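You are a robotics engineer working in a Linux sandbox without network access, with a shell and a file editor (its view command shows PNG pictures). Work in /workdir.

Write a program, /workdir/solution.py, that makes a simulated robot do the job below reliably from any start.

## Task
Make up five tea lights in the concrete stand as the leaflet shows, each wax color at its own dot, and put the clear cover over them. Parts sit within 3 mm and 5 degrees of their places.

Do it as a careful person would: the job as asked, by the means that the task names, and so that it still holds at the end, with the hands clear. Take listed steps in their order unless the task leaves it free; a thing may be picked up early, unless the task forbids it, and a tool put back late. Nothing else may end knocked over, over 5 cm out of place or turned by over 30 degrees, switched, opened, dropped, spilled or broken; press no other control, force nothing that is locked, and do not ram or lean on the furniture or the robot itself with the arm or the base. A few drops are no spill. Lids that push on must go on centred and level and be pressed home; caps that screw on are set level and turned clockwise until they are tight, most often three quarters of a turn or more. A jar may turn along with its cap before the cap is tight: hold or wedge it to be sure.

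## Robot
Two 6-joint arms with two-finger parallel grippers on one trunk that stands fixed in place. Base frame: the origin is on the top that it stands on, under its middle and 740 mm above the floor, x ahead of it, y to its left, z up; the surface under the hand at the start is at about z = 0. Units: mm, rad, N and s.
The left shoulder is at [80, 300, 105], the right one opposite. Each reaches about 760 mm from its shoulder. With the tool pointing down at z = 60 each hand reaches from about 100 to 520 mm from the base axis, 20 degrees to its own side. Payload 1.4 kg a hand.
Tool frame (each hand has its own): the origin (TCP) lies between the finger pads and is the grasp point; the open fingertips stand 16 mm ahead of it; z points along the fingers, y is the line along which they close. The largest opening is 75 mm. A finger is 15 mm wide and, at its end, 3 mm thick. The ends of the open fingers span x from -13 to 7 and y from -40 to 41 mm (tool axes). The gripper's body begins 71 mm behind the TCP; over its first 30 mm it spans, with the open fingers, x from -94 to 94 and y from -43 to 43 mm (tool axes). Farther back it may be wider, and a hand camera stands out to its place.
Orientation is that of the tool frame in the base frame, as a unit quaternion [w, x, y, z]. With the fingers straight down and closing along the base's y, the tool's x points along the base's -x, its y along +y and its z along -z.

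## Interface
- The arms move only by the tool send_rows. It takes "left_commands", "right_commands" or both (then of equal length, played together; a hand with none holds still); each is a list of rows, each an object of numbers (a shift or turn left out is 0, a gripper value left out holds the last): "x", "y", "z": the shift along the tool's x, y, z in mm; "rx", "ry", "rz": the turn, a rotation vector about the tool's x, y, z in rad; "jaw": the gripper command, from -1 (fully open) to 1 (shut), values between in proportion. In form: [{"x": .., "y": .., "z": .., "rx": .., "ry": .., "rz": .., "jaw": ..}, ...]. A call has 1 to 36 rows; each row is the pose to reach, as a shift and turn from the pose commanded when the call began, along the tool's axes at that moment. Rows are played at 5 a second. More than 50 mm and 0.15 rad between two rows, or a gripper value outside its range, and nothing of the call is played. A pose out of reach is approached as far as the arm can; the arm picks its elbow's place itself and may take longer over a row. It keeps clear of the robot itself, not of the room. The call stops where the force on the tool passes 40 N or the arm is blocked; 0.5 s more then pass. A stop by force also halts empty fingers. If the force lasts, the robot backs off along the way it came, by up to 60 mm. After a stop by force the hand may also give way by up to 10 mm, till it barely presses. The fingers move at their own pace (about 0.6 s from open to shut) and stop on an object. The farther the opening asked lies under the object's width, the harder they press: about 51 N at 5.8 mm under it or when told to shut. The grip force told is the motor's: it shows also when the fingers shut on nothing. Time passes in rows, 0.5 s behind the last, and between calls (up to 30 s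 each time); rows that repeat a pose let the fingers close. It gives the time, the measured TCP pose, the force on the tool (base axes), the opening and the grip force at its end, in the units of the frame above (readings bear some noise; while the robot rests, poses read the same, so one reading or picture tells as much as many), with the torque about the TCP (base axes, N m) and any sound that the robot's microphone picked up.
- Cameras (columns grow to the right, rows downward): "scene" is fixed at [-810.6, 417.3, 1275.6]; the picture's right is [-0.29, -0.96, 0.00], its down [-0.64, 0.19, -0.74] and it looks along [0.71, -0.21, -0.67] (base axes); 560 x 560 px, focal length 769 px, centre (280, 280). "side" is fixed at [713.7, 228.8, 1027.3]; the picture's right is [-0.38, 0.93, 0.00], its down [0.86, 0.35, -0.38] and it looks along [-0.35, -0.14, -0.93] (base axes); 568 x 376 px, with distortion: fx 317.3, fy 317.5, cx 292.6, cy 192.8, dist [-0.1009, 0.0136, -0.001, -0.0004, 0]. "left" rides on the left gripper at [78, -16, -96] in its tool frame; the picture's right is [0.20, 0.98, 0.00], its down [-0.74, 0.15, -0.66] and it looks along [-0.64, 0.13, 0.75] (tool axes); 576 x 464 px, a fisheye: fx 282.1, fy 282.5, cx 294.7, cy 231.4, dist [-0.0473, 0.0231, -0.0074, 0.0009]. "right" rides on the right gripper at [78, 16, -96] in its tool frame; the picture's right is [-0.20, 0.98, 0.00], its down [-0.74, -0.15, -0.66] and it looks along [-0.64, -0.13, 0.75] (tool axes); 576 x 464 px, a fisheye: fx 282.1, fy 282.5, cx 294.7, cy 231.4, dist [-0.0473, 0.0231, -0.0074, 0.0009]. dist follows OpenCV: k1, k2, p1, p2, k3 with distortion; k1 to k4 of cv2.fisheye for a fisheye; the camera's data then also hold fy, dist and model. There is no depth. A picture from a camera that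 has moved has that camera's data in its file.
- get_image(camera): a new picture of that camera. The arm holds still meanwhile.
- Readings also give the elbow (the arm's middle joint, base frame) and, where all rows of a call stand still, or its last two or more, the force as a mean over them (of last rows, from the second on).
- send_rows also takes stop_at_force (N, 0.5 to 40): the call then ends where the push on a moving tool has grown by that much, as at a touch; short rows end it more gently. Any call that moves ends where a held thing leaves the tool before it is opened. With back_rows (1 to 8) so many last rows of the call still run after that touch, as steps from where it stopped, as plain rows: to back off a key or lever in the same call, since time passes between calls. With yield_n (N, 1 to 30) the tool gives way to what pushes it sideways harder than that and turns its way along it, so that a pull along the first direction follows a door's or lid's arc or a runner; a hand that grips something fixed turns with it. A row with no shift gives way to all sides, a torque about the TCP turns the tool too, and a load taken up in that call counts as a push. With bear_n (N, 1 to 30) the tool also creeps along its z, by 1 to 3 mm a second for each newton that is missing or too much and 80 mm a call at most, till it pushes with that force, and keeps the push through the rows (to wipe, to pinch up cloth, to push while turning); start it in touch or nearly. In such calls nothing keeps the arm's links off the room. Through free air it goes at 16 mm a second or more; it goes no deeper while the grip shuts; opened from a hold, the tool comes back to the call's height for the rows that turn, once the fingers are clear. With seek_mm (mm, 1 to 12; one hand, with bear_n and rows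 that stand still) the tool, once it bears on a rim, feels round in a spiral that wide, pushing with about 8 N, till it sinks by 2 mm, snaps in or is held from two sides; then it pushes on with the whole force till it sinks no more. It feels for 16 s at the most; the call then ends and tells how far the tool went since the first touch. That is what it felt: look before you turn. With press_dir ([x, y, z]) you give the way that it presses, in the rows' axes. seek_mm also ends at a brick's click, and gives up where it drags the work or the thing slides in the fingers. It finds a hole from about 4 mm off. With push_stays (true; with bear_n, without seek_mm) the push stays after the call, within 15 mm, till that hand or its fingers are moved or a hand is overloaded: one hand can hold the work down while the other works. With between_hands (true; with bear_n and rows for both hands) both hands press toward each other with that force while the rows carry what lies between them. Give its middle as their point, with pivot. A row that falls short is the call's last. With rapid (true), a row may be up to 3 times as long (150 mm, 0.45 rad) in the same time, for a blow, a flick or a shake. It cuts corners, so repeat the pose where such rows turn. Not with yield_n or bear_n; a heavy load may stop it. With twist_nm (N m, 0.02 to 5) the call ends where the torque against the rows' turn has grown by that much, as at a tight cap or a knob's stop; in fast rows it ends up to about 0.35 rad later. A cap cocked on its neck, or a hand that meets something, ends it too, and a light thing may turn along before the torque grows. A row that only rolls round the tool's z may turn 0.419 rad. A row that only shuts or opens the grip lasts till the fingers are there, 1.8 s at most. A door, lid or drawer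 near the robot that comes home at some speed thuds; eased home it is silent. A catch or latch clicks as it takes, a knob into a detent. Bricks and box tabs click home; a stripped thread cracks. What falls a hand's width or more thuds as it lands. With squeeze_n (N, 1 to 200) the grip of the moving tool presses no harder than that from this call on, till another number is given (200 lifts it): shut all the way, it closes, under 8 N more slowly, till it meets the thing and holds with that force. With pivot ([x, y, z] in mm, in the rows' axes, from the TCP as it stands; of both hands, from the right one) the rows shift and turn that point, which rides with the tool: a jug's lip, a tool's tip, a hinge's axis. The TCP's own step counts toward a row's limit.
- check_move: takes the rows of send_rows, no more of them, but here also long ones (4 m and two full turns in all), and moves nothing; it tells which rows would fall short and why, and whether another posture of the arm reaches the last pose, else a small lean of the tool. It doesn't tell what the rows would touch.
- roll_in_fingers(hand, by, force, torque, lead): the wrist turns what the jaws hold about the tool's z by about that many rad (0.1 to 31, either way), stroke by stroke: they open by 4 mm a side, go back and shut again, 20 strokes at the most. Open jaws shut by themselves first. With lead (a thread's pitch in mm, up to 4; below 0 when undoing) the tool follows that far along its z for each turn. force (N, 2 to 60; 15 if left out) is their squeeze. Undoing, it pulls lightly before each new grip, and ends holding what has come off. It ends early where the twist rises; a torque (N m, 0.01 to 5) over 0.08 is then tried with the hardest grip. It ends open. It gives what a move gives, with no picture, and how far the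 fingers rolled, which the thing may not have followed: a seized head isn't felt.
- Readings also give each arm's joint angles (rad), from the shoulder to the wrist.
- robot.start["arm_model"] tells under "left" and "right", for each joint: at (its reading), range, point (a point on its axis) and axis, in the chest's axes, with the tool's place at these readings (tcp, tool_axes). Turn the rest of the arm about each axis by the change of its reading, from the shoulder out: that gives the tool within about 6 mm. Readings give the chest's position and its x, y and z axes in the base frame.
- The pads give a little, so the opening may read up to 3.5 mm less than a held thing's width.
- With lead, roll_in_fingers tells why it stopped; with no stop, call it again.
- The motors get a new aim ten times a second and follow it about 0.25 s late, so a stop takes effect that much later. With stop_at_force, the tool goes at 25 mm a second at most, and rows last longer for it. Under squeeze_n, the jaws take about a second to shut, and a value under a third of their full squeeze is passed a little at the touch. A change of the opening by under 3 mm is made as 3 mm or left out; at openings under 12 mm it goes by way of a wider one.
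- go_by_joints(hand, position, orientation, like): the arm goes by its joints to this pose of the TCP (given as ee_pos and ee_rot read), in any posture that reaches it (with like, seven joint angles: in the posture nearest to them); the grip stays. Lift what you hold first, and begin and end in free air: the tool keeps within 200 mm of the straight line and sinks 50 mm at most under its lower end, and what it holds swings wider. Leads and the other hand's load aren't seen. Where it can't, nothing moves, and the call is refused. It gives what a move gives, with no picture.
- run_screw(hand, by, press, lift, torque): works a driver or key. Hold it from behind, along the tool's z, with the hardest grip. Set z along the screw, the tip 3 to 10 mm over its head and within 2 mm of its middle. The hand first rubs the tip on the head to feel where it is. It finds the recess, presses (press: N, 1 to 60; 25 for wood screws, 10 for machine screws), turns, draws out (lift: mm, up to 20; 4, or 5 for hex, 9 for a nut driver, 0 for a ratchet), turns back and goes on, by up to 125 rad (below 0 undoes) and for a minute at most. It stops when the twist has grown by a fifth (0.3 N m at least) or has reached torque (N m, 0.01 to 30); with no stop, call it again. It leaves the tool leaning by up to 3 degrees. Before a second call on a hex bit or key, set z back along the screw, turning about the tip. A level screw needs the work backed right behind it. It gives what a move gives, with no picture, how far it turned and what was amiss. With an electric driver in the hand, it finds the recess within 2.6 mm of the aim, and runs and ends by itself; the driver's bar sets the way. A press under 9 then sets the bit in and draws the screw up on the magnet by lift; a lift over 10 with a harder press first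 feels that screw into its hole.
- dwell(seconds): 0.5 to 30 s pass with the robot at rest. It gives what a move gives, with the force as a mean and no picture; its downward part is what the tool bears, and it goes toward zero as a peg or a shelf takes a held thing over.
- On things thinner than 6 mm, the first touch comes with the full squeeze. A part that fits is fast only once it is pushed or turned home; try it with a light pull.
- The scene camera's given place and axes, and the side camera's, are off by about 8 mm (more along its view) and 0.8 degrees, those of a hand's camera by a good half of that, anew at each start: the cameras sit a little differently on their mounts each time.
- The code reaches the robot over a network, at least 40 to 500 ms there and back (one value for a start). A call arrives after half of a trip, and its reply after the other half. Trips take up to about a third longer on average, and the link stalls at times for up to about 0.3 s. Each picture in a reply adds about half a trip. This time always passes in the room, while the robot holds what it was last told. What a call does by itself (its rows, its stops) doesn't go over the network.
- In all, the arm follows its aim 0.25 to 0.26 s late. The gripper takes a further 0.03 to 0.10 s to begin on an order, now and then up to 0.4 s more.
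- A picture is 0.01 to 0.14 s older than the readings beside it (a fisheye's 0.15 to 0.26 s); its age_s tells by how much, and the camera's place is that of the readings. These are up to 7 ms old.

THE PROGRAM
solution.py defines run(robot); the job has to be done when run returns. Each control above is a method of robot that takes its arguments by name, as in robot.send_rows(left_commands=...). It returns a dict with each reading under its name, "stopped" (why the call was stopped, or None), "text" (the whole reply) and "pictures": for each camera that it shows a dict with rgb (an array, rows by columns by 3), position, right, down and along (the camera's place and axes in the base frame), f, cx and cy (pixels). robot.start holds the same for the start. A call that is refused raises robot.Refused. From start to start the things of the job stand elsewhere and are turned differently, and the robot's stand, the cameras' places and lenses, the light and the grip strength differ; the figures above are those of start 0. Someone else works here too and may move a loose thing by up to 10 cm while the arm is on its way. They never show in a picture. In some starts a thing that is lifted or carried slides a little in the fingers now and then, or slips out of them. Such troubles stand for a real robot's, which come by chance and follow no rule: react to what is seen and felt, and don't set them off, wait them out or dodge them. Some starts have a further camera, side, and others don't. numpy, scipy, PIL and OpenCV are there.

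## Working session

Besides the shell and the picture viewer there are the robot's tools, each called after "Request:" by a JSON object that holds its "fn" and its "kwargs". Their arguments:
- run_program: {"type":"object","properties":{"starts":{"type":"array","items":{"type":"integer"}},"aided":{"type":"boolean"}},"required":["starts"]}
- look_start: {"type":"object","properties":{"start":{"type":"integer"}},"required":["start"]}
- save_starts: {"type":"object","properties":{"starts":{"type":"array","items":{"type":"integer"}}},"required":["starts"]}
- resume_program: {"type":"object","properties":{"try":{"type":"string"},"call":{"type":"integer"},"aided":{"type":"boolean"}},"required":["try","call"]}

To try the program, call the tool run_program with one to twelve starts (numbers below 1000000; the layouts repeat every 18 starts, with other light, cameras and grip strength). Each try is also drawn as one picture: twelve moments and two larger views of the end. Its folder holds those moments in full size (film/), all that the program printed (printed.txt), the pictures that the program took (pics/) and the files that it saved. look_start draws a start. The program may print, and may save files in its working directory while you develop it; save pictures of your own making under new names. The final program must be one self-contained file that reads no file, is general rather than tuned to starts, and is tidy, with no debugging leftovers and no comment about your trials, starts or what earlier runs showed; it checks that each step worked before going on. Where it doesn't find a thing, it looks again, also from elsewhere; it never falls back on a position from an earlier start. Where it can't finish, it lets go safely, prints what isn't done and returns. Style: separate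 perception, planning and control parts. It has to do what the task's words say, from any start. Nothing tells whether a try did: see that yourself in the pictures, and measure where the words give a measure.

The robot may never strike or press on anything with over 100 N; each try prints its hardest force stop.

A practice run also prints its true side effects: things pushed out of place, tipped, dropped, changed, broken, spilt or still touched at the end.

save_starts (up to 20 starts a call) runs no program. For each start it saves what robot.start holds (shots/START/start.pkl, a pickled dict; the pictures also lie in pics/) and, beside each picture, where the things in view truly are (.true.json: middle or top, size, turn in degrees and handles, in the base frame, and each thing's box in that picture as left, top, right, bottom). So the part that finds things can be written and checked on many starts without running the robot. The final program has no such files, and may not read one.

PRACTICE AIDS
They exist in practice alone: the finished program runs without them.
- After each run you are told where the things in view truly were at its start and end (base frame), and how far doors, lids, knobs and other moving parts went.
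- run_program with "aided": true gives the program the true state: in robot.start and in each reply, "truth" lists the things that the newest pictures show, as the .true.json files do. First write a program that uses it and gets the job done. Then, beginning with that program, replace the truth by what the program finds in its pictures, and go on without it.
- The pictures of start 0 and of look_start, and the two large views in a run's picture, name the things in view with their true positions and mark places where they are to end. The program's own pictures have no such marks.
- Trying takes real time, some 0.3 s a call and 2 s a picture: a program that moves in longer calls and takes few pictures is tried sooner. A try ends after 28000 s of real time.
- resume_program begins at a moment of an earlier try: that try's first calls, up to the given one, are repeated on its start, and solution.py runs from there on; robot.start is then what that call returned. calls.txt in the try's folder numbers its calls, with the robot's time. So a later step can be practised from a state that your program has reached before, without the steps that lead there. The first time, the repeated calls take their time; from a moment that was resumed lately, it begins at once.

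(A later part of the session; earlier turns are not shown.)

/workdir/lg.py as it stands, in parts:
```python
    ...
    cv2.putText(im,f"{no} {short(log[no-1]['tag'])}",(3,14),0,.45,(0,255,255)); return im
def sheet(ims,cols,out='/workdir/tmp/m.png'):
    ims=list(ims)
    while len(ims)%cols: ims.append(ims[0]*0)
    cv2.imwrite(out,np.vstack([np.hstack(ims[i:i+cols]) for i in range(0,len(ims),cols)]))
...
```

Request:
{"fn": "run_program", "kwargs": {"starts": [224,225,226,227,228,229,230,231,232,233,234,235]}}

```text
start 224: the program ran to its end; ended at 1015 s after 473 calls; force stops 0; side effects: none; picture: runs/043_start224/film.png
truly, at the start (base frame, mm): concrete tea light stand middle [333.0, -30.0, 9.0], turned -178.0 degrees; tea light cup middle [324.0, 89.0, 11.0], turned 18.0 degrees; tea light cup middle [556.0, -21.0, 11.0], turned 158.0 degrees; tea light cup middle [723.0, 102.0, 11.0], turned 151.0 degrees; tea light cup middle [557.0, 49.0, 11.0], turned 167.0 degrees; tea light cup middle [621.0, 28.0, 11.0], turned -91.0 degrees; tea light wick middle [273.0, 47.0, 16.0], turned 123.0 degrees; tea light wick middle [486.0, 63.0, 16.0], turned 37.0 degrees; tea light wick middle [266.0, -210.0, 16.0], turned -82.0 degrees; tea light wick middle [459.0, -86.0, 16.0], turned 99.0 degrees; pink wax blank middle [29.0, -84.0, 10.0], turned 50.0 degrees; yellow wax blank middle [196.0, 195.0, 10.0], turned -112.0 degrees; green wax blank middle [98.0, -137.0, 10.0], turned 7.0 degrees; blue wax blank middle [111.0, -76.0, 10.0], turned -52.0 degrees; purple wax blank middle [178.0, 92.0, 10.0], turned -6.0 degrees; clear dust cover middle [283.0, -118.0, 21.0], turned 176.0 degrees
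truly, at the end (base frame, mm): concrete tea light stand middle [333.0, -30.0, 9.0], turned -178.0 degrees; tea light cup middle [237.0, -32.0, 21.0], turned -41.0 degrees; tea light cup middle [285.0, -31.0, 21.0], turned -157.0 degrees; tea light cup middle [429.0, -27.0, 21.0], turned -74.0 degrees; tea light cup middle [333.0, -30.0, 21.0], turned 148.0 degrees; tea light cup middle [381.0, -29.0, 21.0], turned 134.0 degrees; tea light wick middle [237.0, -32.0, 28.0], turned 63.0 degrees; tea light wick middle [333.0, -30.0, 28.0], turned -131.0 degrees; tea light wick middle [381.0, -28.0, 28.0], turned 14.0 degrees; tea light wick middle [429.0, -27.0, 28.0], turned -14.0 degrees; tea light wick middle [285.0, -32.0, 28.0], turned 51.0 degrees; pink wax blank middle [429.0, -28.0, 23.0], turned 147.0 degrees; yellow wax blank middle [381.0, -28.0, 23.0], turned 128.0 degrees; green wax blank middle [333.0, -30.0, 23.0], turned -77.0 degrees; blue wax blank middle [285.0, -32.0, 23.0], turned 8.0 degrees; purple wax blank middle [237.0, -32.0, 23.0], turned -78.0 degrees

start 225: the program ran to its end; ended at 922 s after 456 calls; force stops 0; side effects: none; picture: runs/043_start225/film.png
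truly, at the start (base frame, mm): concrete tea light stand middle [425.0, 179.0, 9.0], turned -137.0 degrees; tea light cup middle [305.0, 317.0, 11.0], turned -132.0 degrees; tea light cup middle [667.0, 403.0, 11.0], turned 108.0 degrees; tea light cup middle [383.0, 404.0, 11.0], turned 58.0 degrees; tea light cup middle [403.0, 312.0, 11.0], turned 140.0 degrees; tea light cup middle [578.0, 311.0, 11.0], turned 83.0 degrees; tea light wick middle [533.0, 518.0, 16.0], turned -163.0 degrees; tea light wick middle [260.0, 166.0, 16.0], turned 72.0 degrees; tea light wick middle [209.0, 173.0, 16.0], turned 31.0 degrees; tea light wick middle [232.0, 214.0, 16.0], turned 2.0 degrees; tea light wick middle [327.0, -21.0, 16.0], turned -122.0 degrees; pink wax blank middle [232.0, -18.0, 10.0], turned -88.0 degrees; yellow wax blank middle [80.0, -83.0, 10.0], turned 172.0 degrees; green wax blank middle [275.0, -101.0, 10.0], turned -84.0 degrees; blue wax blank middle [323.0, -226.0, 10.0], turned -175.0 degrees; purple wax blank middle [349.0, 245.0, 10.0], turned 55.0 degrees
truly, at the end (base frame, mm): concrete tea light stand middle [425.0, 179.0, 9.0], turned -137.0 degrees; tea light cup middle [390.0, 146.0, 21.0], turned 166.0 degrees; tea light cup middle [495.0, 245.0, 21.0], turned 131.0 degrees; tea light cup middle [460.0, 212.0, 21.0], turned -40.0 degrees; tea light cup middle [355.0, 114.0, 21.0], turned 63.0 degrees; tea light cup middle [425.0, 179.0, 21.0], turned -69.0 degrees; tea light wick middle [356.0, 114.0, 28.0], turned 23.0 degrees; tea light wick middle [425.0, 179.0, 28.0], turned 29.0 degrees; tea light wick middle [389.0, 146.0, 28.0], turned -32.0 degrees; tea light wick middle [460.0, 213.0, 28.0], turned -74.0 degrees; pink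 wax blank middle [495.0, 245.0, 23.0], turned 56.0 degrees; yellow wax blank middle [460.0, 212.0, 23.0], turned 4.0 degrees; green wax blank middle [424.0, 179.0, 23.0], turned -119.0 degrees; blue wax blank middle [390.0, 147.0, 23.0], turned -127.0 degrees; purple wax blank middle [355.0, 114.0, 23.0], turned -27.0 degrees; clear dust cover middle [426.0, 179.0, 29.0], turned -137.0 degrees
Setback: the cup isn't seen where it was.

start 226: the program ran to its end; ended at 1090 s after 519 calls; force stops 0; side effects: none; picture: runs/043_start226/film.png
truly, at the start (base frame, mm): concrete tea light stand middle [378.0, 222.0, 9.0], turned -136.0 degrees; tea light cup middle [397.0, 403.0, 11.0], turned -55.0 degrees; tea light cup middle [526.0, 332.0, 11.0], turned 18.0 degrees; tea light cup middle [603.0, 484.0, 11.0], turned 29.0 degrees; tea light cup middle [397.0, 517.0, 11.0], turned -90.0 degrees; tea light cup middle [659.0, 397.0, 11.0], turned -102.0 degrees; tea light wick middle [654.0, 199.0, 16.0], turned 175.0 degrees; tea light wick middle [492.0, 377.0, 16.0], turned 124.0 degrees; tea light wick middle [144.0, -58.0, 16.0], turned 40.0 degrees; tea light wick middle [201.0, -67.0, 16.0], turned 55.0 degrees; tea light wick middle [145.0, 203.0, 16.0], turned 18.0 degrees; pink wax blank middle [217.0, 21.0, 10.0], turned 154.0 degrees; yellow wax blank middle [145.0, 5.0, 10.0], turned -46.0 degrees; green wax blank middle [325.0, -25.0, 10.0], turned -65.0 degrees; blue wax blank middle [319.0, 337.0, 10.0], turned -95.0 degrees; purple wax blank middle [89.0, 85.0, 10.0], turned -112.0 degrees
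truly, at the end (base frame, mm): concrete tea light stand middle [377.0, 222.0, 9.0], turned -136.0 degrees; tea light cup middle [308.0, 155.0, 21.0], turned -118.0 degrees; tea light cup middle [343.0, 189.0, 21.0], turned -101.0 degrees; tea light cup middle [447.0, 288.0, 21.0], turned -46.0 degrees; tea light cup middle [378.0, 222.0, 21.0], turned -142.0 degrees; tea light cup middle [412.0, 255.0, 21.0], turned -126.0 degrees; tea light wick middle [308.0, 155.0, 28.0], turned 124.0 degrees; pink wax blank middle [447.0, 288.0, 23.0], turned -62.0 degrees; yellow wax blank middle [413.0, 255.0, 23.0], turned 98.0 degrees; green wax blank middle [377.0, 221.0, 23.0], turned 103.0 degrees; blue wax blank middle [343.0, 189.0, 23.0], turned -179.0 degrees; purple wax blank middle [308.0, 155.0, 23.0], turned -124.0 degrees; clear dust cover middle [377.0, 221.0, 29.0], turned 44.0 degrees; leaflet middle [533.0, -79.0, 133.0], turned -131.0 degrees
Setback: the cup has slid in the fingers.
Setback: the cup has slid in the fingers.
Setback: the cup has slid in the fingers.
The cup doesn't seem to sit well in its place.
Setback: the cup has slid in the fingers.

start 227: the program ran to its end; ended at 1266 s after 608 calls; force stops 0; side effects: none; picture: runs/043_start227/film.png
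truly, at the start (base frame, mm): concrete tea light stand middle [397.0, -58.0, 9.0], turned -179.0 degrees; tea light cup middle [338.0, 21.0, 11.0], turned 87.0 degrees; tea light cup middle [447.0, 76.0, 11.0], turned -70.0 degrees; tea light cup middle [759.0, 96.0, 11.0], turned -120.0 degrees; tea light cup middle [766.0, -20.0, 11.0], turned -137.0 degrees; tea light cup middle [613.0, -63.0, 11.0], turned 24.0 degrees; tea light wick middle [693.0, -103.0, 16.0], turned 142.0 degrees; tea light wick middle [271.0, 57.0, 16.0], turned -169.0 degrees; tea light wick middle [675.0, 51.0, 16.0], turned 22.0 degrees; tea light wick middle [217.0, -163.0, 16.0], turned 51.0 degrees; tea light wick middle [209.0, -89.0, 16.0], turned 7.0 degrees; pink wax blank middle [182.0, -7.0, 10.0], turned 27.0 degrees; yellow wax blank middle [265.0, 188.0, 10.0], turned -31.0 degrees; green wax blank middle [158.0, -72.0, 10.0], turned -18.0 degrees; blue wax blank middle [594.0, 56.0, 10.0], turned 98.0 degrees; purple wax blank middle [76.0, -70.0, 10.0], turned 62.0 degrees
truly, at the end (base frame, mm): concrete tea light stand middle [397.0, -58.0, 9.0], turned -179.0 degrees; tea light cup middle [300.0, -60.0, 21.0], turned -162.0 degrees; tea light cup middle [348.0, -58.0, 21.0], turned -65.0 degrees; tea light cup middle [492.0, -56.0, 21.0], turned 171.0 degrees; tea light cup middle [444.0, -57.0, 21.0], turned 78.0 degrees; tea light cup middle [396.0, -58.0, 21.0], turned 73.0 degrees; tea light wick middle [444.0, -57.0, 28.0], turned 102.0 degrees; tea light wick middle [301.0, -60.0, 28.0], turned -37.0 degrees; tea light wick middle [397.0, -58.0, 28.0], turned 134.0 degrees; tea light wick middle [348.0, -58.0, 28.0], turned 55.0 degrees; pink wax blank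 middle [493.0, -56.0, 23.0], turned 15.0 degrees; yellow wax blank middle [444.0, -56.0, 23.0], turned -43.0 degrees; green wax blank middle [396.0, -59.0, 23.0], turned -125.0 degrees; blue wax blank middle [348.0, -58.0, 23.0], turned 78.0 degrees; purple wax blank middle [300.0, -60.0, 23.0], turned 170.0 degrees; clear dust cover middle [396.0, -58.0, 29.0], turned -179.0 degrees
Setback: the cup has slid in the fingers.
Setback: the cup has slid in the fingers.
Setback: the cup has slid in the fingers.
Setback: the wick isn't seen where it was.
Setback: the wick isn't seen where it was.

start 228: the program ran to its end; ended at 867 s after 408 calls; force stops 0; side effects: none; picture: runs/043_start228/film.png
truly, at the start (base frame, mm): concrete tea light stand middle [347.0, 231.0, 9.0], turned -123.0 degrees; tea light cup middle [397.0, 137.0, 11.0], turned -40.0 degrees; tea light cup middle [496.0, 520.0, 11.0], turned -84.0 degrees; tea light cup middle [236.0, 308.0, 11.0], turned -10.0 degrees; tea light cup middle [273.0, 376.0, 11.0], turned 175.0 degrees; tea light cup middle [385.0, 501.0, 11.0], turned 85.0 degrees; tea light wick middle [616.0, 317.0, 16.0], turned 106.0 degrees; tea light wick middle [521.0, 311.0, 16.0], turned -12.0 degrees; tea light wick middle [186.0, 128.0, 16.0], turned 104.0 degrees; tea light wick middle [327.0, 88.0, 16.0], turned -91.0 degrees; tea light wick middle [89.0, 175.0, 16.0], turned 155.0 degrees; pink wax blank middle [229.0, 91.0, 10.0], turned 100.0 degrees; yellow wax blank middle [301.0, -41.0, 10.0], turned 15.0 degrees; green wax blank middle [184.0, 221.0, 10.0], turned -121.0 degrees; blue wax blank middle [136.0, 258.0, 10.0], turned -131.0 degrees; purple wax blank middle [195.0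, -41.0, 10.0], turned -30.0 degrees
truly, at the end (base frame, mm): concrete tea light stand middle [347.0, 231.0, 9.0], turned -123.0 degrees; tea light cup middle [295.0, 151.0, 21.0], turned -53.0 degrees; tea light cup middle [400.0, 311.0, 21.0], turned 169.0 degrees; tea light cup middle [321.0, 192.0, 21.0], turned -58.0 degrees; tea light cup middle [347.0, 231.0, 21.0], turned 148.0 degrees; tea light cup middle [374.0, 271.0, 21.0], turned 45.0 degrees; tea light wick middle [320.0, 192.0, 28.0], turned 116.0 degrees; tea light wick middle [294.0, 151.0, 28.0], turned -102.0 degrees; tea light wick middle [374.0, 271.0, 28.0], turned -157.0 degrees; pink wax blank middle [401.0, 311.0, 23.0], turned -129.0 degrees; yellow wax blank middle [374.0, 271.0, 23.0], turned 27.0 degrees; green wax blank middle [347.0, 232.0, 23.0], turned 167.0 degrees; blue wax blank middle [320.0, 192.0, 23.0], turned 133.0 degrees; purple wax blank middle [295.0, 150.0, 23.0], turned -54.0 degrees; clear dust cover middle [347.0, 231.0, 29.0], turned 57.0 degrees; leaflet middle [561.0, -29.0, 133.0], turned -136.0 degrees
Setback: the wax has slid in the fingers.

start 229: the program ran to its end; ended at 939 s after 447 calls; force stops 0; side effects: none; picture: runs/043_start229/film.png
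truly, at the start (base frame, mm): concrete tea light stand middle [344.0, 200.0, 9.0], turned -90.0 degrees; tea light cup middle [228.0, 282.0, 11.0], turned -145.0 degrees; tea light cup middle [275.0, 212.0, 11.0], turned 97.0 degrees; tea light cup middle [410.0, 652.0, 11.0], turned -153.0 degrees; tea light cup middle [154.0, 464.0, 11.0], turned -88.0 degrees; tea light cup middle [340.0, 461.0, 11.0], turned 39.0 degrees; tea light wick middle [414.0, 326.0, 16.0], turned 157.0 degrees; tea light wick middle [398.0, 487.0, 16.0], turned -6.0 degrees; tea light wick middle [271.0, 91.0, 16.0], turned -4.0 degrees; tea light wick middle [187.0, 154.0, 16.0], turned -81.0 degrees; tea light wick middle [452.0, 190.0, 16.0], turned -150.0 degrees; pink wax blank middle [479.0, -152.0, 10.0], turned -48.0 degrees; yellow wax blank middle [221.0, 50.0, 10.0], turned -40.0 degrees; green wax blank middle [291.0, -257.0, 10.0], turned -120.0 degrees; blue wax blank middle [160.0, 288.0, 10.0], turned -64.0 degrees; purple wax blank middle [325.0, -130.0, 10.0], turned 113.0 degrees
truly, at the end (base frame, mm): concrete tea light stand middle [344.0, 200.0, 9.0], turned -90.0 degrees; tea light cup middle [344.0, 152.0, 21.0], turned -172.0 degrees; tea light cup middle [343.0, 104.0, 21.0], turned 84.0 degrees; tea light cup middle [344.0, 296.0, 21.0], turned -98.0 degrees; tea light cup middle [343.0, 248.0, 21.0], turned 159.0 degrees; tea light cup middle [343.0, 200.0, 21.0], turned -12.0 degrees; tea light wick middle [343.0, 296.0, 28.0], turned -17.0 degrees; tea light wick middle [343.0, 248.0, 28.0], turned -45.0 degrees; pink wax blank middle [343.0, 296.0, 23.0], turned 59.0 degrees; yellow wax blank middle [343.0, 248.0, 23.0], turned -16.0 degrees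; green wax blank middle [343.0, 199.0, 23.0], turned -48.0 degrees; blue wax blank middle [344.0, 152.0, 23.0], turned -124.0 degrees; purple wax blank middle [343.0, 104.0, 23.0], turned -115.0 degrees; clear dust cover middle [344.0, 199.0, 29.0], turned 90.0 degrees
Setback: the cup isn't seen where it was.

start 230: the program ran to its end; ended at 906 s after 449 calls; force stops 0; side effects: none; picture: runs/043_start230/film.png
truly, at the start (base frame, mm): concrete tea light stand middle [370.0, 199.0, 9.0], turned -135.0 degrees; tea light cup middle [319.0, 299.0, 11.0], turned 84.0 degrees; tea light cup middle [571.0, 388.0, 11.0], turned 176.0 degrees; tea light cup middle [608.0, 589.0, 11.0], turned 25.0 degrees; tea light cup middle [467.0, 423.0, 11.0], turned 75.0 degrees; tea light cup middle [636.0, 332.0, 11.0], turned -39.0 degrees; tea light wick middle [152.0, 39.0, 16.0], turned -23.0 degrees; tea light wick middle [703.0, 349.0, 16.0], turned 180.0 degrees; tea light wick middle [615.0, 167.0, 16.0], turned -135.0 degrees; tea light wick middle [181.0, 118.0, 16.0], turned -109.0 degrees; tea light wick middle [227.0, 174.0, 16.0], turned 162.0 degrees; pink wax blank middle [221.0, 5.0, 10.0], turned -180.0 degrees; yellow wax blank middle [425.0, -12.0, 10.0], turned 152.0 degrees; green wax blank middle [269.0, 60.0, 10.0], turned -73.0 degrees; blue wax blank middle [310.0, -141.0, 10.0], turned 28.0 degrees; purple wax blank middle [533.0, 99.0, 10.0], turned 119.0 degrees
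truly, at the end (base frame, mm): concrete tea light stand middle [370.0, 199.0, 9.0], turned -135.0 degrees; tea light cup middle [302.0, 132.0, 21.0], turned 20.0 degrees; tea light cup middle [369.0, 199.0, 21.0], turned 17.0 degrees; tea light cup middle [437.0, 267.0, 21.0], turned -28.0 degrees; tea light cup middle [335.0, 165.0, 21.0], turned -19.0 degrees; tea light cup middle [403.0, 233.0, 21.0], turned -57.0 degrees; tea light wick middle [301.0, 132.0, 28.0], turned 111.0 degrees; pink wax blank middle [438.0, 267.0, 23.0], turned -24.0 degrees; yellow wax blank middle [402.0, 233.0, 23.0], turned -76.0 degrees; green wax blank middle [370.0, 199.0, 23.0], turned -109.0 degrees; blue wax blank middle [335.0, 165.0, 23.0], turned -116.0 degrees; purple wax blank middle [302.0, 132.0, 23.0], turned 158.0 degrees; clear dust cover middle [370.0, 199.0, 29.0], turned -135.0 degrees
Setback: the wax has slid in the fingers.
Setback: the wax has slid in the fingers.

start 231: the program ran to its end; ended at 942 s after 470 calls; force stops 0; side effects: none; picture: runs/043_start231/film.png
truly, at the start (base frame, mm): concrete tea light stand middle [388.0, 209.0, 9.0], turned -137.0 degrees; tea light cup middle [658.0, 351.0, 11.0], turned -97.0 degrees; tea light cup middle [333.0, 389.0, 11.0], turned -151.0 degrees; tea light cup middle [421.0, 363.0, 11.0], turned -97.0 degrees; tea light cup middle [664.0, 530.0, 11.0], turned 65.0 degrees; tea light cup middle [567.0, 324.0, 11.0], turned -7.0 degrees; tea light wick middle [316.0, 500.0, 16.0], turned 80.0 degrees; tea light wick middle [220.0, 136.0, 16.0], turned 160.0 degrees; tea light wick middle [503.0, 338.0, 16.0], turned -52.0 degrees; tea light wick middle [176.0, -56.0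, 16.0], turned -42.0 degrees; tea light wick middle [336.0, -12.0, 16.0], turned 56.0 degrees; pink wax blank middle [240.0, -26.0, 10.0], turned 9.0 degrees; yellow wax blank middle [241.0, 239.0, 10.0], turned 114.0 degrees; green wax blank middle [290.0, 53.0, 10.0], turned -110.0 degrees; blue wax blank middle [294.0, 324.0, 10.0], turned -96.0 degrees; purple wax blank middle [136.0, 156.0, 10.0], turned -10.0 degrees
truly, at the end (base frame, mm): concrete tea light stand middle [388.0, 209.0, 9.0], turned -137.0 degrees; tea light cup middle [423.0, 242.0, 21.0], turned -109.0 degrees; tea light cup middle [352.0, 176.0, 21.0], turned 149.0 degrees; tea light cup middle [318.0, 144.0, 21.0], turned -170.0 degrees; tea light cup middle [458.0, 275.0, 21.0], turned 134.0 degrees; tea light cup middle [388.0, 209.0, 21.0], turned -131.0 degrees; tea light wick middle [317.0, 145.0, 28.0], turned -64.0 degrees; pink wax blank middle [458.0, 276.0, 23.0], turned 70.0 degrees; yellow wax blank middle [423.0, 242.0, 23.0], turned -138.0 degrees; green wax blank middle [388.0, 208.0, 23.0], turned -146.0 degrees; blue wax blank middle [353.0, 177.0, 23.0], turned 168.0 degrees; purple wax blank middle [318.0, 144.0, 23.0], turned -46.0 degrees; clear dust cover middle [387.0, 209.0, 29.0], turned 43.0 degrees; leaflet middle [505.0, -107.0, 133.0], turned -139.0 degrees
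Setback: the fingers didn't close on the cup.

start 232: the program ran to its end; ended at 1182 s after 499 calls; force stops 0; side effects: none; picture: runs/043_start232/film.png
truly, at the start (base frame, mm): concrete tea light stand middle [349.0, -17.0, 9.0], turned -94.0 degrees; tea light cup middle [321.0, 322.0, 11.0], turned -106.0 degrees; tea light cup middle [297.0, 159.0, 11.0], turned 172.0 degrees; tea light cup middle [391.0, 314.0, 11.0], turned -146.0 degrees; tea light cup middle [87.0, 108.0, 11.0], turned -19.0 degrees; tea light cup middle [154.0, 43.0, 11.0], turned 89.0 degrees; tea light wick middle [448.0, -126.0, 16.0], turned -113.0 degrees; tea light wick middle [192.0, 330.0, 16.0], turned -115.0 degrees; tea light wick middle [276.0, 73.0, 16.0], turned 60.0 degrees; tea light wick middle [510.0, -107.0, 16.0], turned -141.0 degrees; tea light wick middle [167.0, -68.0, 16.0], turned 145.0 degrees; pink wax blank middle [363.0, -247.0, 10.0], turned -93.0 degrees; yellow wax blank middle [540.0, -257.0, 10.0], turned -31.0 degrees; green wax blank middle [118.0, -34.0, 10.0], turned -1.0 degrees; blue wax blank middle [435.0, -285.0, 10.0], turned 29.0 degrees; purple wax blank middle [288.0, -276.0, 10.0], turned -119.0 degrees
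truly, at the end (base frame, mm): concrete tea light stand middle [349.0, -17.0, 9.0], turned -94.0 degrees; tea light cup middle [356.0, 79.0, 21.0], turned -150.0 degrees; tea light cup middle [342.0, -112.0, 21.0], turned -114.0 degrees; tea light cup middle [352.0, 31.0, 21.0], turned 173.0 degrees; tea light cup middle [348.0, -17.0, 21.0], turned 68.0 degrees; tea light cup middle [345.0, -65.0, 21.0], turned 145.0 degrees; tea light wick middle [356.0, 78.0, 28.0], turned -152.0 degrees; tea light wick middle [342.0, -113.0, 28.0], turned 71.0 degrees; tea light wick middle [352.0, 31.0, 28.0], turned -143.0 degrees; pink wax blank middle [356.0, 79.0, 23.0], turned 63.0 degrees; yellow wax blank middle [353.0, 31.0, 23.0], turned -153.0 degrees; green wax blank middle [348.0, -17.0, 23.0], turned 119.0 degrees; blue wax blank middle [345.0, -66.0, 23.0], turned 64.0 degrees; purple wax blank middle [343.0, -113.0, 23.0], turned -83.0 degrees; clear dust cover middle [349.0, -17.0, 29.0], turned -94.0 degrees
Setback: the cup isn't seen where it was.
Setback: the cup isn't seen where it was.

start 233: the program ran to its end; ended at 1329 s after 615 calls; force stops 0; side effects: none; picture: runs/043_start233/film.png
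truly, at the start (base frame, mm): concrete tea light stand middle [367.0, 229.0, 9.0], turned -143.0 degrees; tea light cup middle [351.0, 375.0, 11.0], turned -55.0 degrees; tea light cup middle [507.0, 495.0, 11.0], turned -55.0 degrees; tea light cup middle [678.0, 225.0, 11.0], turned 153.0 degrees; tea light cup middle [665.0, 517.0, 11.0], turned -26.0 degrees; tea light cup middle [652.0, 422.0, 11.0], turned 5.0 degrees; tea light wick middle [170.0, 78.0, 16.0], turned -146.0 degrees; tea light wick middle [545.0, 358.0, 16.0], turned -28.0 degrees; tea light wick middle [215.0, 220.0, 16.0], turned 167.0 degrees; tea light wick middle [13.0, 153.0, 16.0], turned -139.0 degrees; pink wax blank middle [159.0, 14.0, 10.0], turned 87.0 degrees; yellow wax blank middle [336.0, 58.0, 10.0], turned 120.0 degrees; green wax blank middle [174.0, 149.0, 10.0], turned -177.0 degrees; blue wax blank middle [204.0, 286.0, 10.0], turned -31.0 degrees; purple wax blank middle [220.0, -41.0, 10.0], turned 26.0 degrees; clear dust cover middle [484.0, 179.0, 21.0], turned -135.0 degrees
truly, at the end (base frame, mm): concrete tea light stand middle [367.0, 229.0, 9.0], turned -143.0 degrees; tea light cup middle [367.0, 229.0, 21.0], turned -90.0 degrees; tea light cup middle [290.0, 172.0, 21.0], turned 127.0 degrees; tea light cup middle [328.0, 201.0, 21.0], turned 90.0 degrees; tea light cup middle [405.0, 258.0, 21.0], turned -61.0 degrees; tea light cup middle [444.0, 286.0, 21.0], turned 13.0 degrees; tea light wick middle [290.0, 172.0, 28.0], turned 118.0 degrees; pink wax blank middle [444.0, 286.0, 23.0], turned -46.0 degrees; yellow wax blank middle [406.0, 258.0, 23.0], turned -121.0 degrees; green wax blank middle [368.0, 229.0, 23.0], turned 147.0 degrees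; blue wax blank middle [328.0, 201.0, 23.0], turned -151.0 degrees; purple wax blank middle [290.0, 172.0, 23.0], turned -83.0 degrees; clear dust cover middle [367.0, 228.0, 29.0], turned -143.0 degrees; leaflet middle [470.0, -82.0, 133.0], turned -142.0 degrees
Setback: the cup isn't seen where it was.
Setback: the cup isn't seen where it was.
Setback: the cup isn't seen where it was.
Setback: the cup has slid in the fingers.

start 234: the program ran to its end; ended at 1260 s after 576 calls; force stops 0; side effects: none; picture: runs/043_start234/film.png
truly, at the start (base frame, mm): concrete tea light stand middle [416.0, -29.0, 9.0], turned -176.0 degrees; tea light cup middle [484.0, 194.0, 11.0], turned 19.0 degrees; tea light cup middle [533.0, 105.0, 11.0], turned 51.0 degrees; tea light cup middle [781.0, -65.0, 11.0], turned 97.0 degrees; tea light cup middle [633.0, 84.0, 11.0], turned 179.0 degrees; tea light cup middle [679.0, -112.0, 11.0], turned 9.0 degrees; tea light wick middle [657.0, -168.0, 16.0], turned 82.0 degrees; tea light wick middle [561.0, 50.0, 16.0], turned -109.0 degrees; tea light wick middle [446.0, -216.0, 16.0], turned 177.0 degrees; tea light wick middle [297.0, 192.0, 16.0], turned -134.0 degrees; tea light wick middle [252.0, 81.0, 16.0], turned 179.0 degrees; pink wax blank middle [393.0, 169.0, 10.0], turned 161.0 degrees; yellow wax blank middle [18.0, -115.0, 10.0], turned -44.0 degrees; green wax blank middle [349.0, 57.0, 10.0], turned -177.0 degrees; blue wax blank middle [437.0, 92.0, 10.0], turned 167.0 degrees; purple wax blank middle [183.0, 36.0, 10.0], turned 155.0 degrees
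truly, at the end (base frame, mm): concrete tea light stand middle [416.0, -29.0, 9.0], turned -176.0 degrees; tea light cup middle [368.0, -32.0, 21.0], turned 20.0 degrees; tea light cup middle [320.0, -36.0, 21.0], turned 169.0 degrees; tea light cup middle [464.0, -26.0, 21.0], turned 155.0 degrees; tea light cup middle [416.0, -30.0, 21.0], turned 18.0 degrees; tea light cup middle [512.0, -22.0, 21.0], turned -115.0 degrees; tea light wick middle [513.0, -22.0, 28.0], turned 144.0 degrees; tea light wick middle [321.0, -37.0, 28.0], turned -166.0 degrees; tea light wick middle [367.0, -32.0, 28.0], turned -135.0 degrees; tea light wick middle [465.0, -26.0, 28.0], turned -37.0 degrees; tea light wick middle [416.0, -29.0, 28.0], turned -62.0 degrees; pink wax blank middle [512.0, -22.0, 23.0], turned 149.0 degrees; yellow wax blank middle [464.0, -27.0, 23.0], turned -164.0 degrees; green wax blank middle [416.0, -30.0, 23.0], turned 14.0 degrees; blue wax blank middle [368.0, -32.0, 23.0], turned 10.0 degrees; purple wax blank middle [320.0, -36.0, 23.0], turned 82.0 degrees
Setback: the cup isn't seen where it was.
Setback: the wick has slid in the fingers.
Setback: the wick has slid in the fingers.
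Setback: the wick has slid in the fingers.

start 235: the program ran to its end; ended at 1165 s after 539 calls; force stops 0; side effects: none; picture: runs/043_start235/film.png
truly, at the start (base frame, mm): concrete tea light stand middle [311.0, -53.0, 9.0], turned 180.0 degrees; tea light cup middle [647.0, -128.0, 11.0], turned 113.0 degrees; tea light cup middle [639.0, 158.0, 11.0], turned 10.0 degrees; tea light cup middle [752.0, -117.0, 11.0], turned 171.0 degrees; tea light cup middle [513.0, -6.0, 11.0], turned 101.0 degrees; tea light cup middle [417.0, 51.0, 11.0], turned -103.0 degrees; tea light wick middle [565.0, 48.0, 16.0], turned 77.0 degrees; tea light wick middle [325.0, 225.0, 16.0], turned 53.0 degrees; tea light wick middle [616.0, 34.0, 16.0], turned -117.0 degrees; tea light wick middle [222.0, 107.0, 16.0], turned -125.0 degrees; tea light wick middle [268.0, -216.0, 16.0], turned 169.0 degrees; pink wax blank middle [232.0, 194.0, 10.0], turned -55.0 degrees; yellow wax blank middle [230.0, 55.0, 10.0], turned -147.0 degrees; green wax blank middle [135.0, -105.0, 10.0], turned -70.0 degrees; blue wax blank middle [329.0, 127.0, 10.0], turned 133.0 degrees; purple wax blank middle [105.0, 61.0, 10.0], turned -63.0 degrees
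truly, at the end (base frame, mm): concrete tea light stand middle [311.0, -53.0, 9.0], turned 180.0 degrees; tea light cup middle [311.0, -53.0, 21.0], turned 139.0 degrees; tea light cup middle [359.0, -53.0, 21.0], turned -87.0 degrees; tea light cup middle [407.0, -54.0, 21.0], turned -123.0 degrees; tea light cup middle [263.0, -52.0, 21.0], turned -86.0 degrees; tea light cup middle [215.0, -52.0, 21.0], turned 73.0 degrees; tea light wick middle [311.0, -52.0, 28.0], turned 99.0 degrees; tea light wick middle [359.0, -53.0, 28.0], turned 125.0 degrees; tea light wick middle [407.0, -54.0, 28.0], turned 74.0 degrees; tea light wick middle [262.0, -52.0, 28.0], turned 150.0 degrees; tea light wick middle [215.0, -52.0, 28.0], turned -131.0 degrees; pink wax blank middle [407.0, -53.0, 23.0], turned -68.0 degrees; yellow wax blank middle [359.0, -53.0, 23.0], turned 129.0 degrees; green wax blank middle [310.0, -53.0, 23.0], turned -177.0 degrees; blue wax blank middle [263.0, -52.0, 23.0], turned 36.0 degrees; purple wax blank middle [215.0, -52.0, 23.0], turned -15.0 degrees
Setback: the wick has slid in the fingers.
Setback: the wick has slid in the fingers.
Setback: the wick has slid in the fingers.
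```

```bash
cd /workdir; python3 - <<'E'
import cv2, glob, numpy as np
ims=[]
for s in range(224,236):
    f=sorted(glob.glob(f'runs/043_start{s}/pics/*.png'))[-1]
    im=cv2.imread(f)[0:360,170:430]
    im=cv2.resize(im,None,fx=1.25,fy=1.25,interpolation=cv2.INTER_CUBIC)
    cv2.putText(im,str(s),(4,22),0,.7,(0,255,255),2); ims.append(im)
cv2.imwrite('tmp/m.png',np.vstack([np.hstack(ims[i:i+4]) for i in range(0,12,4)]))
ims=[]
for s in (224,234,235):
    f=sorted(glob.glob(f'runs/043_start{s}/film/*.png'))[-1]
    im=cv2.imread(f); print(im.shape)
    cv2.putText(im,str(s),(4,22),0,.7,(0,255,255),2); ims.append(im)
cv2.imwrite('tmp/e.png',np.hstack(ims))
E
grep -lE "Not done|Not confirmed|Warning|Traceback" runs/043_*/printed.txt; cmp solution.py runs/043_start235/solution.py && echo same
```

```text
(400, 640, 3)
(400, 640, 3)
(400, 640, 3)
same
```

View /workdir/tmp/m.png

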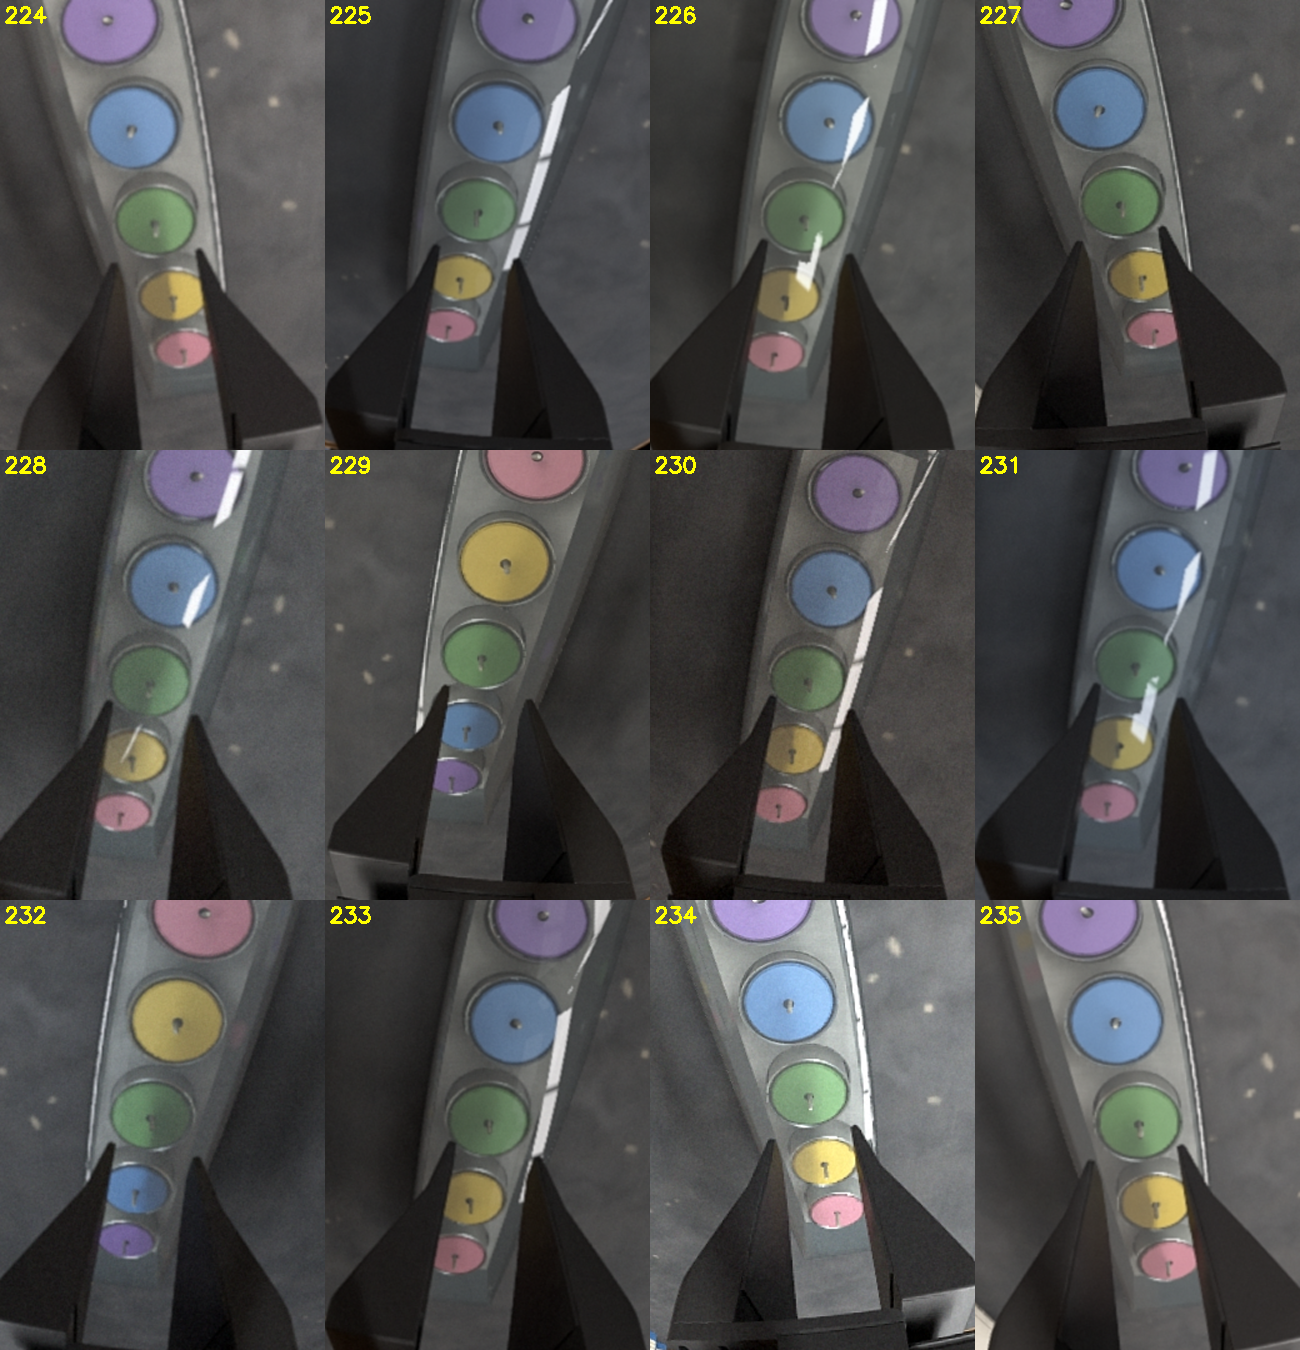

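View /workdir/tmp/e.png

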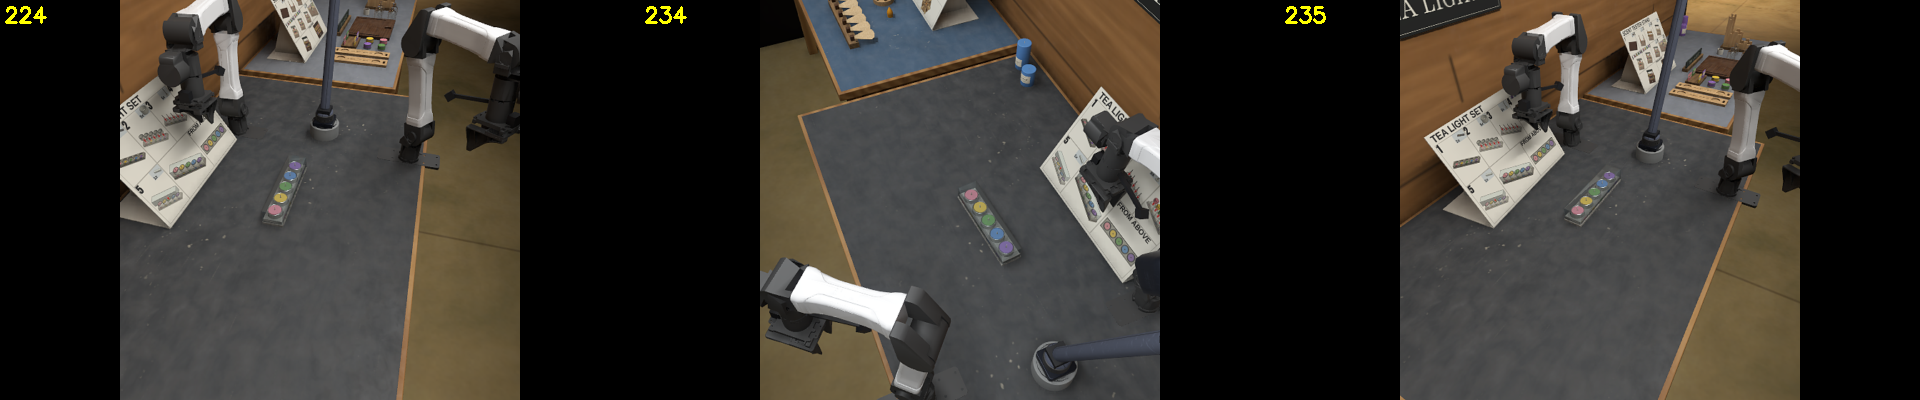

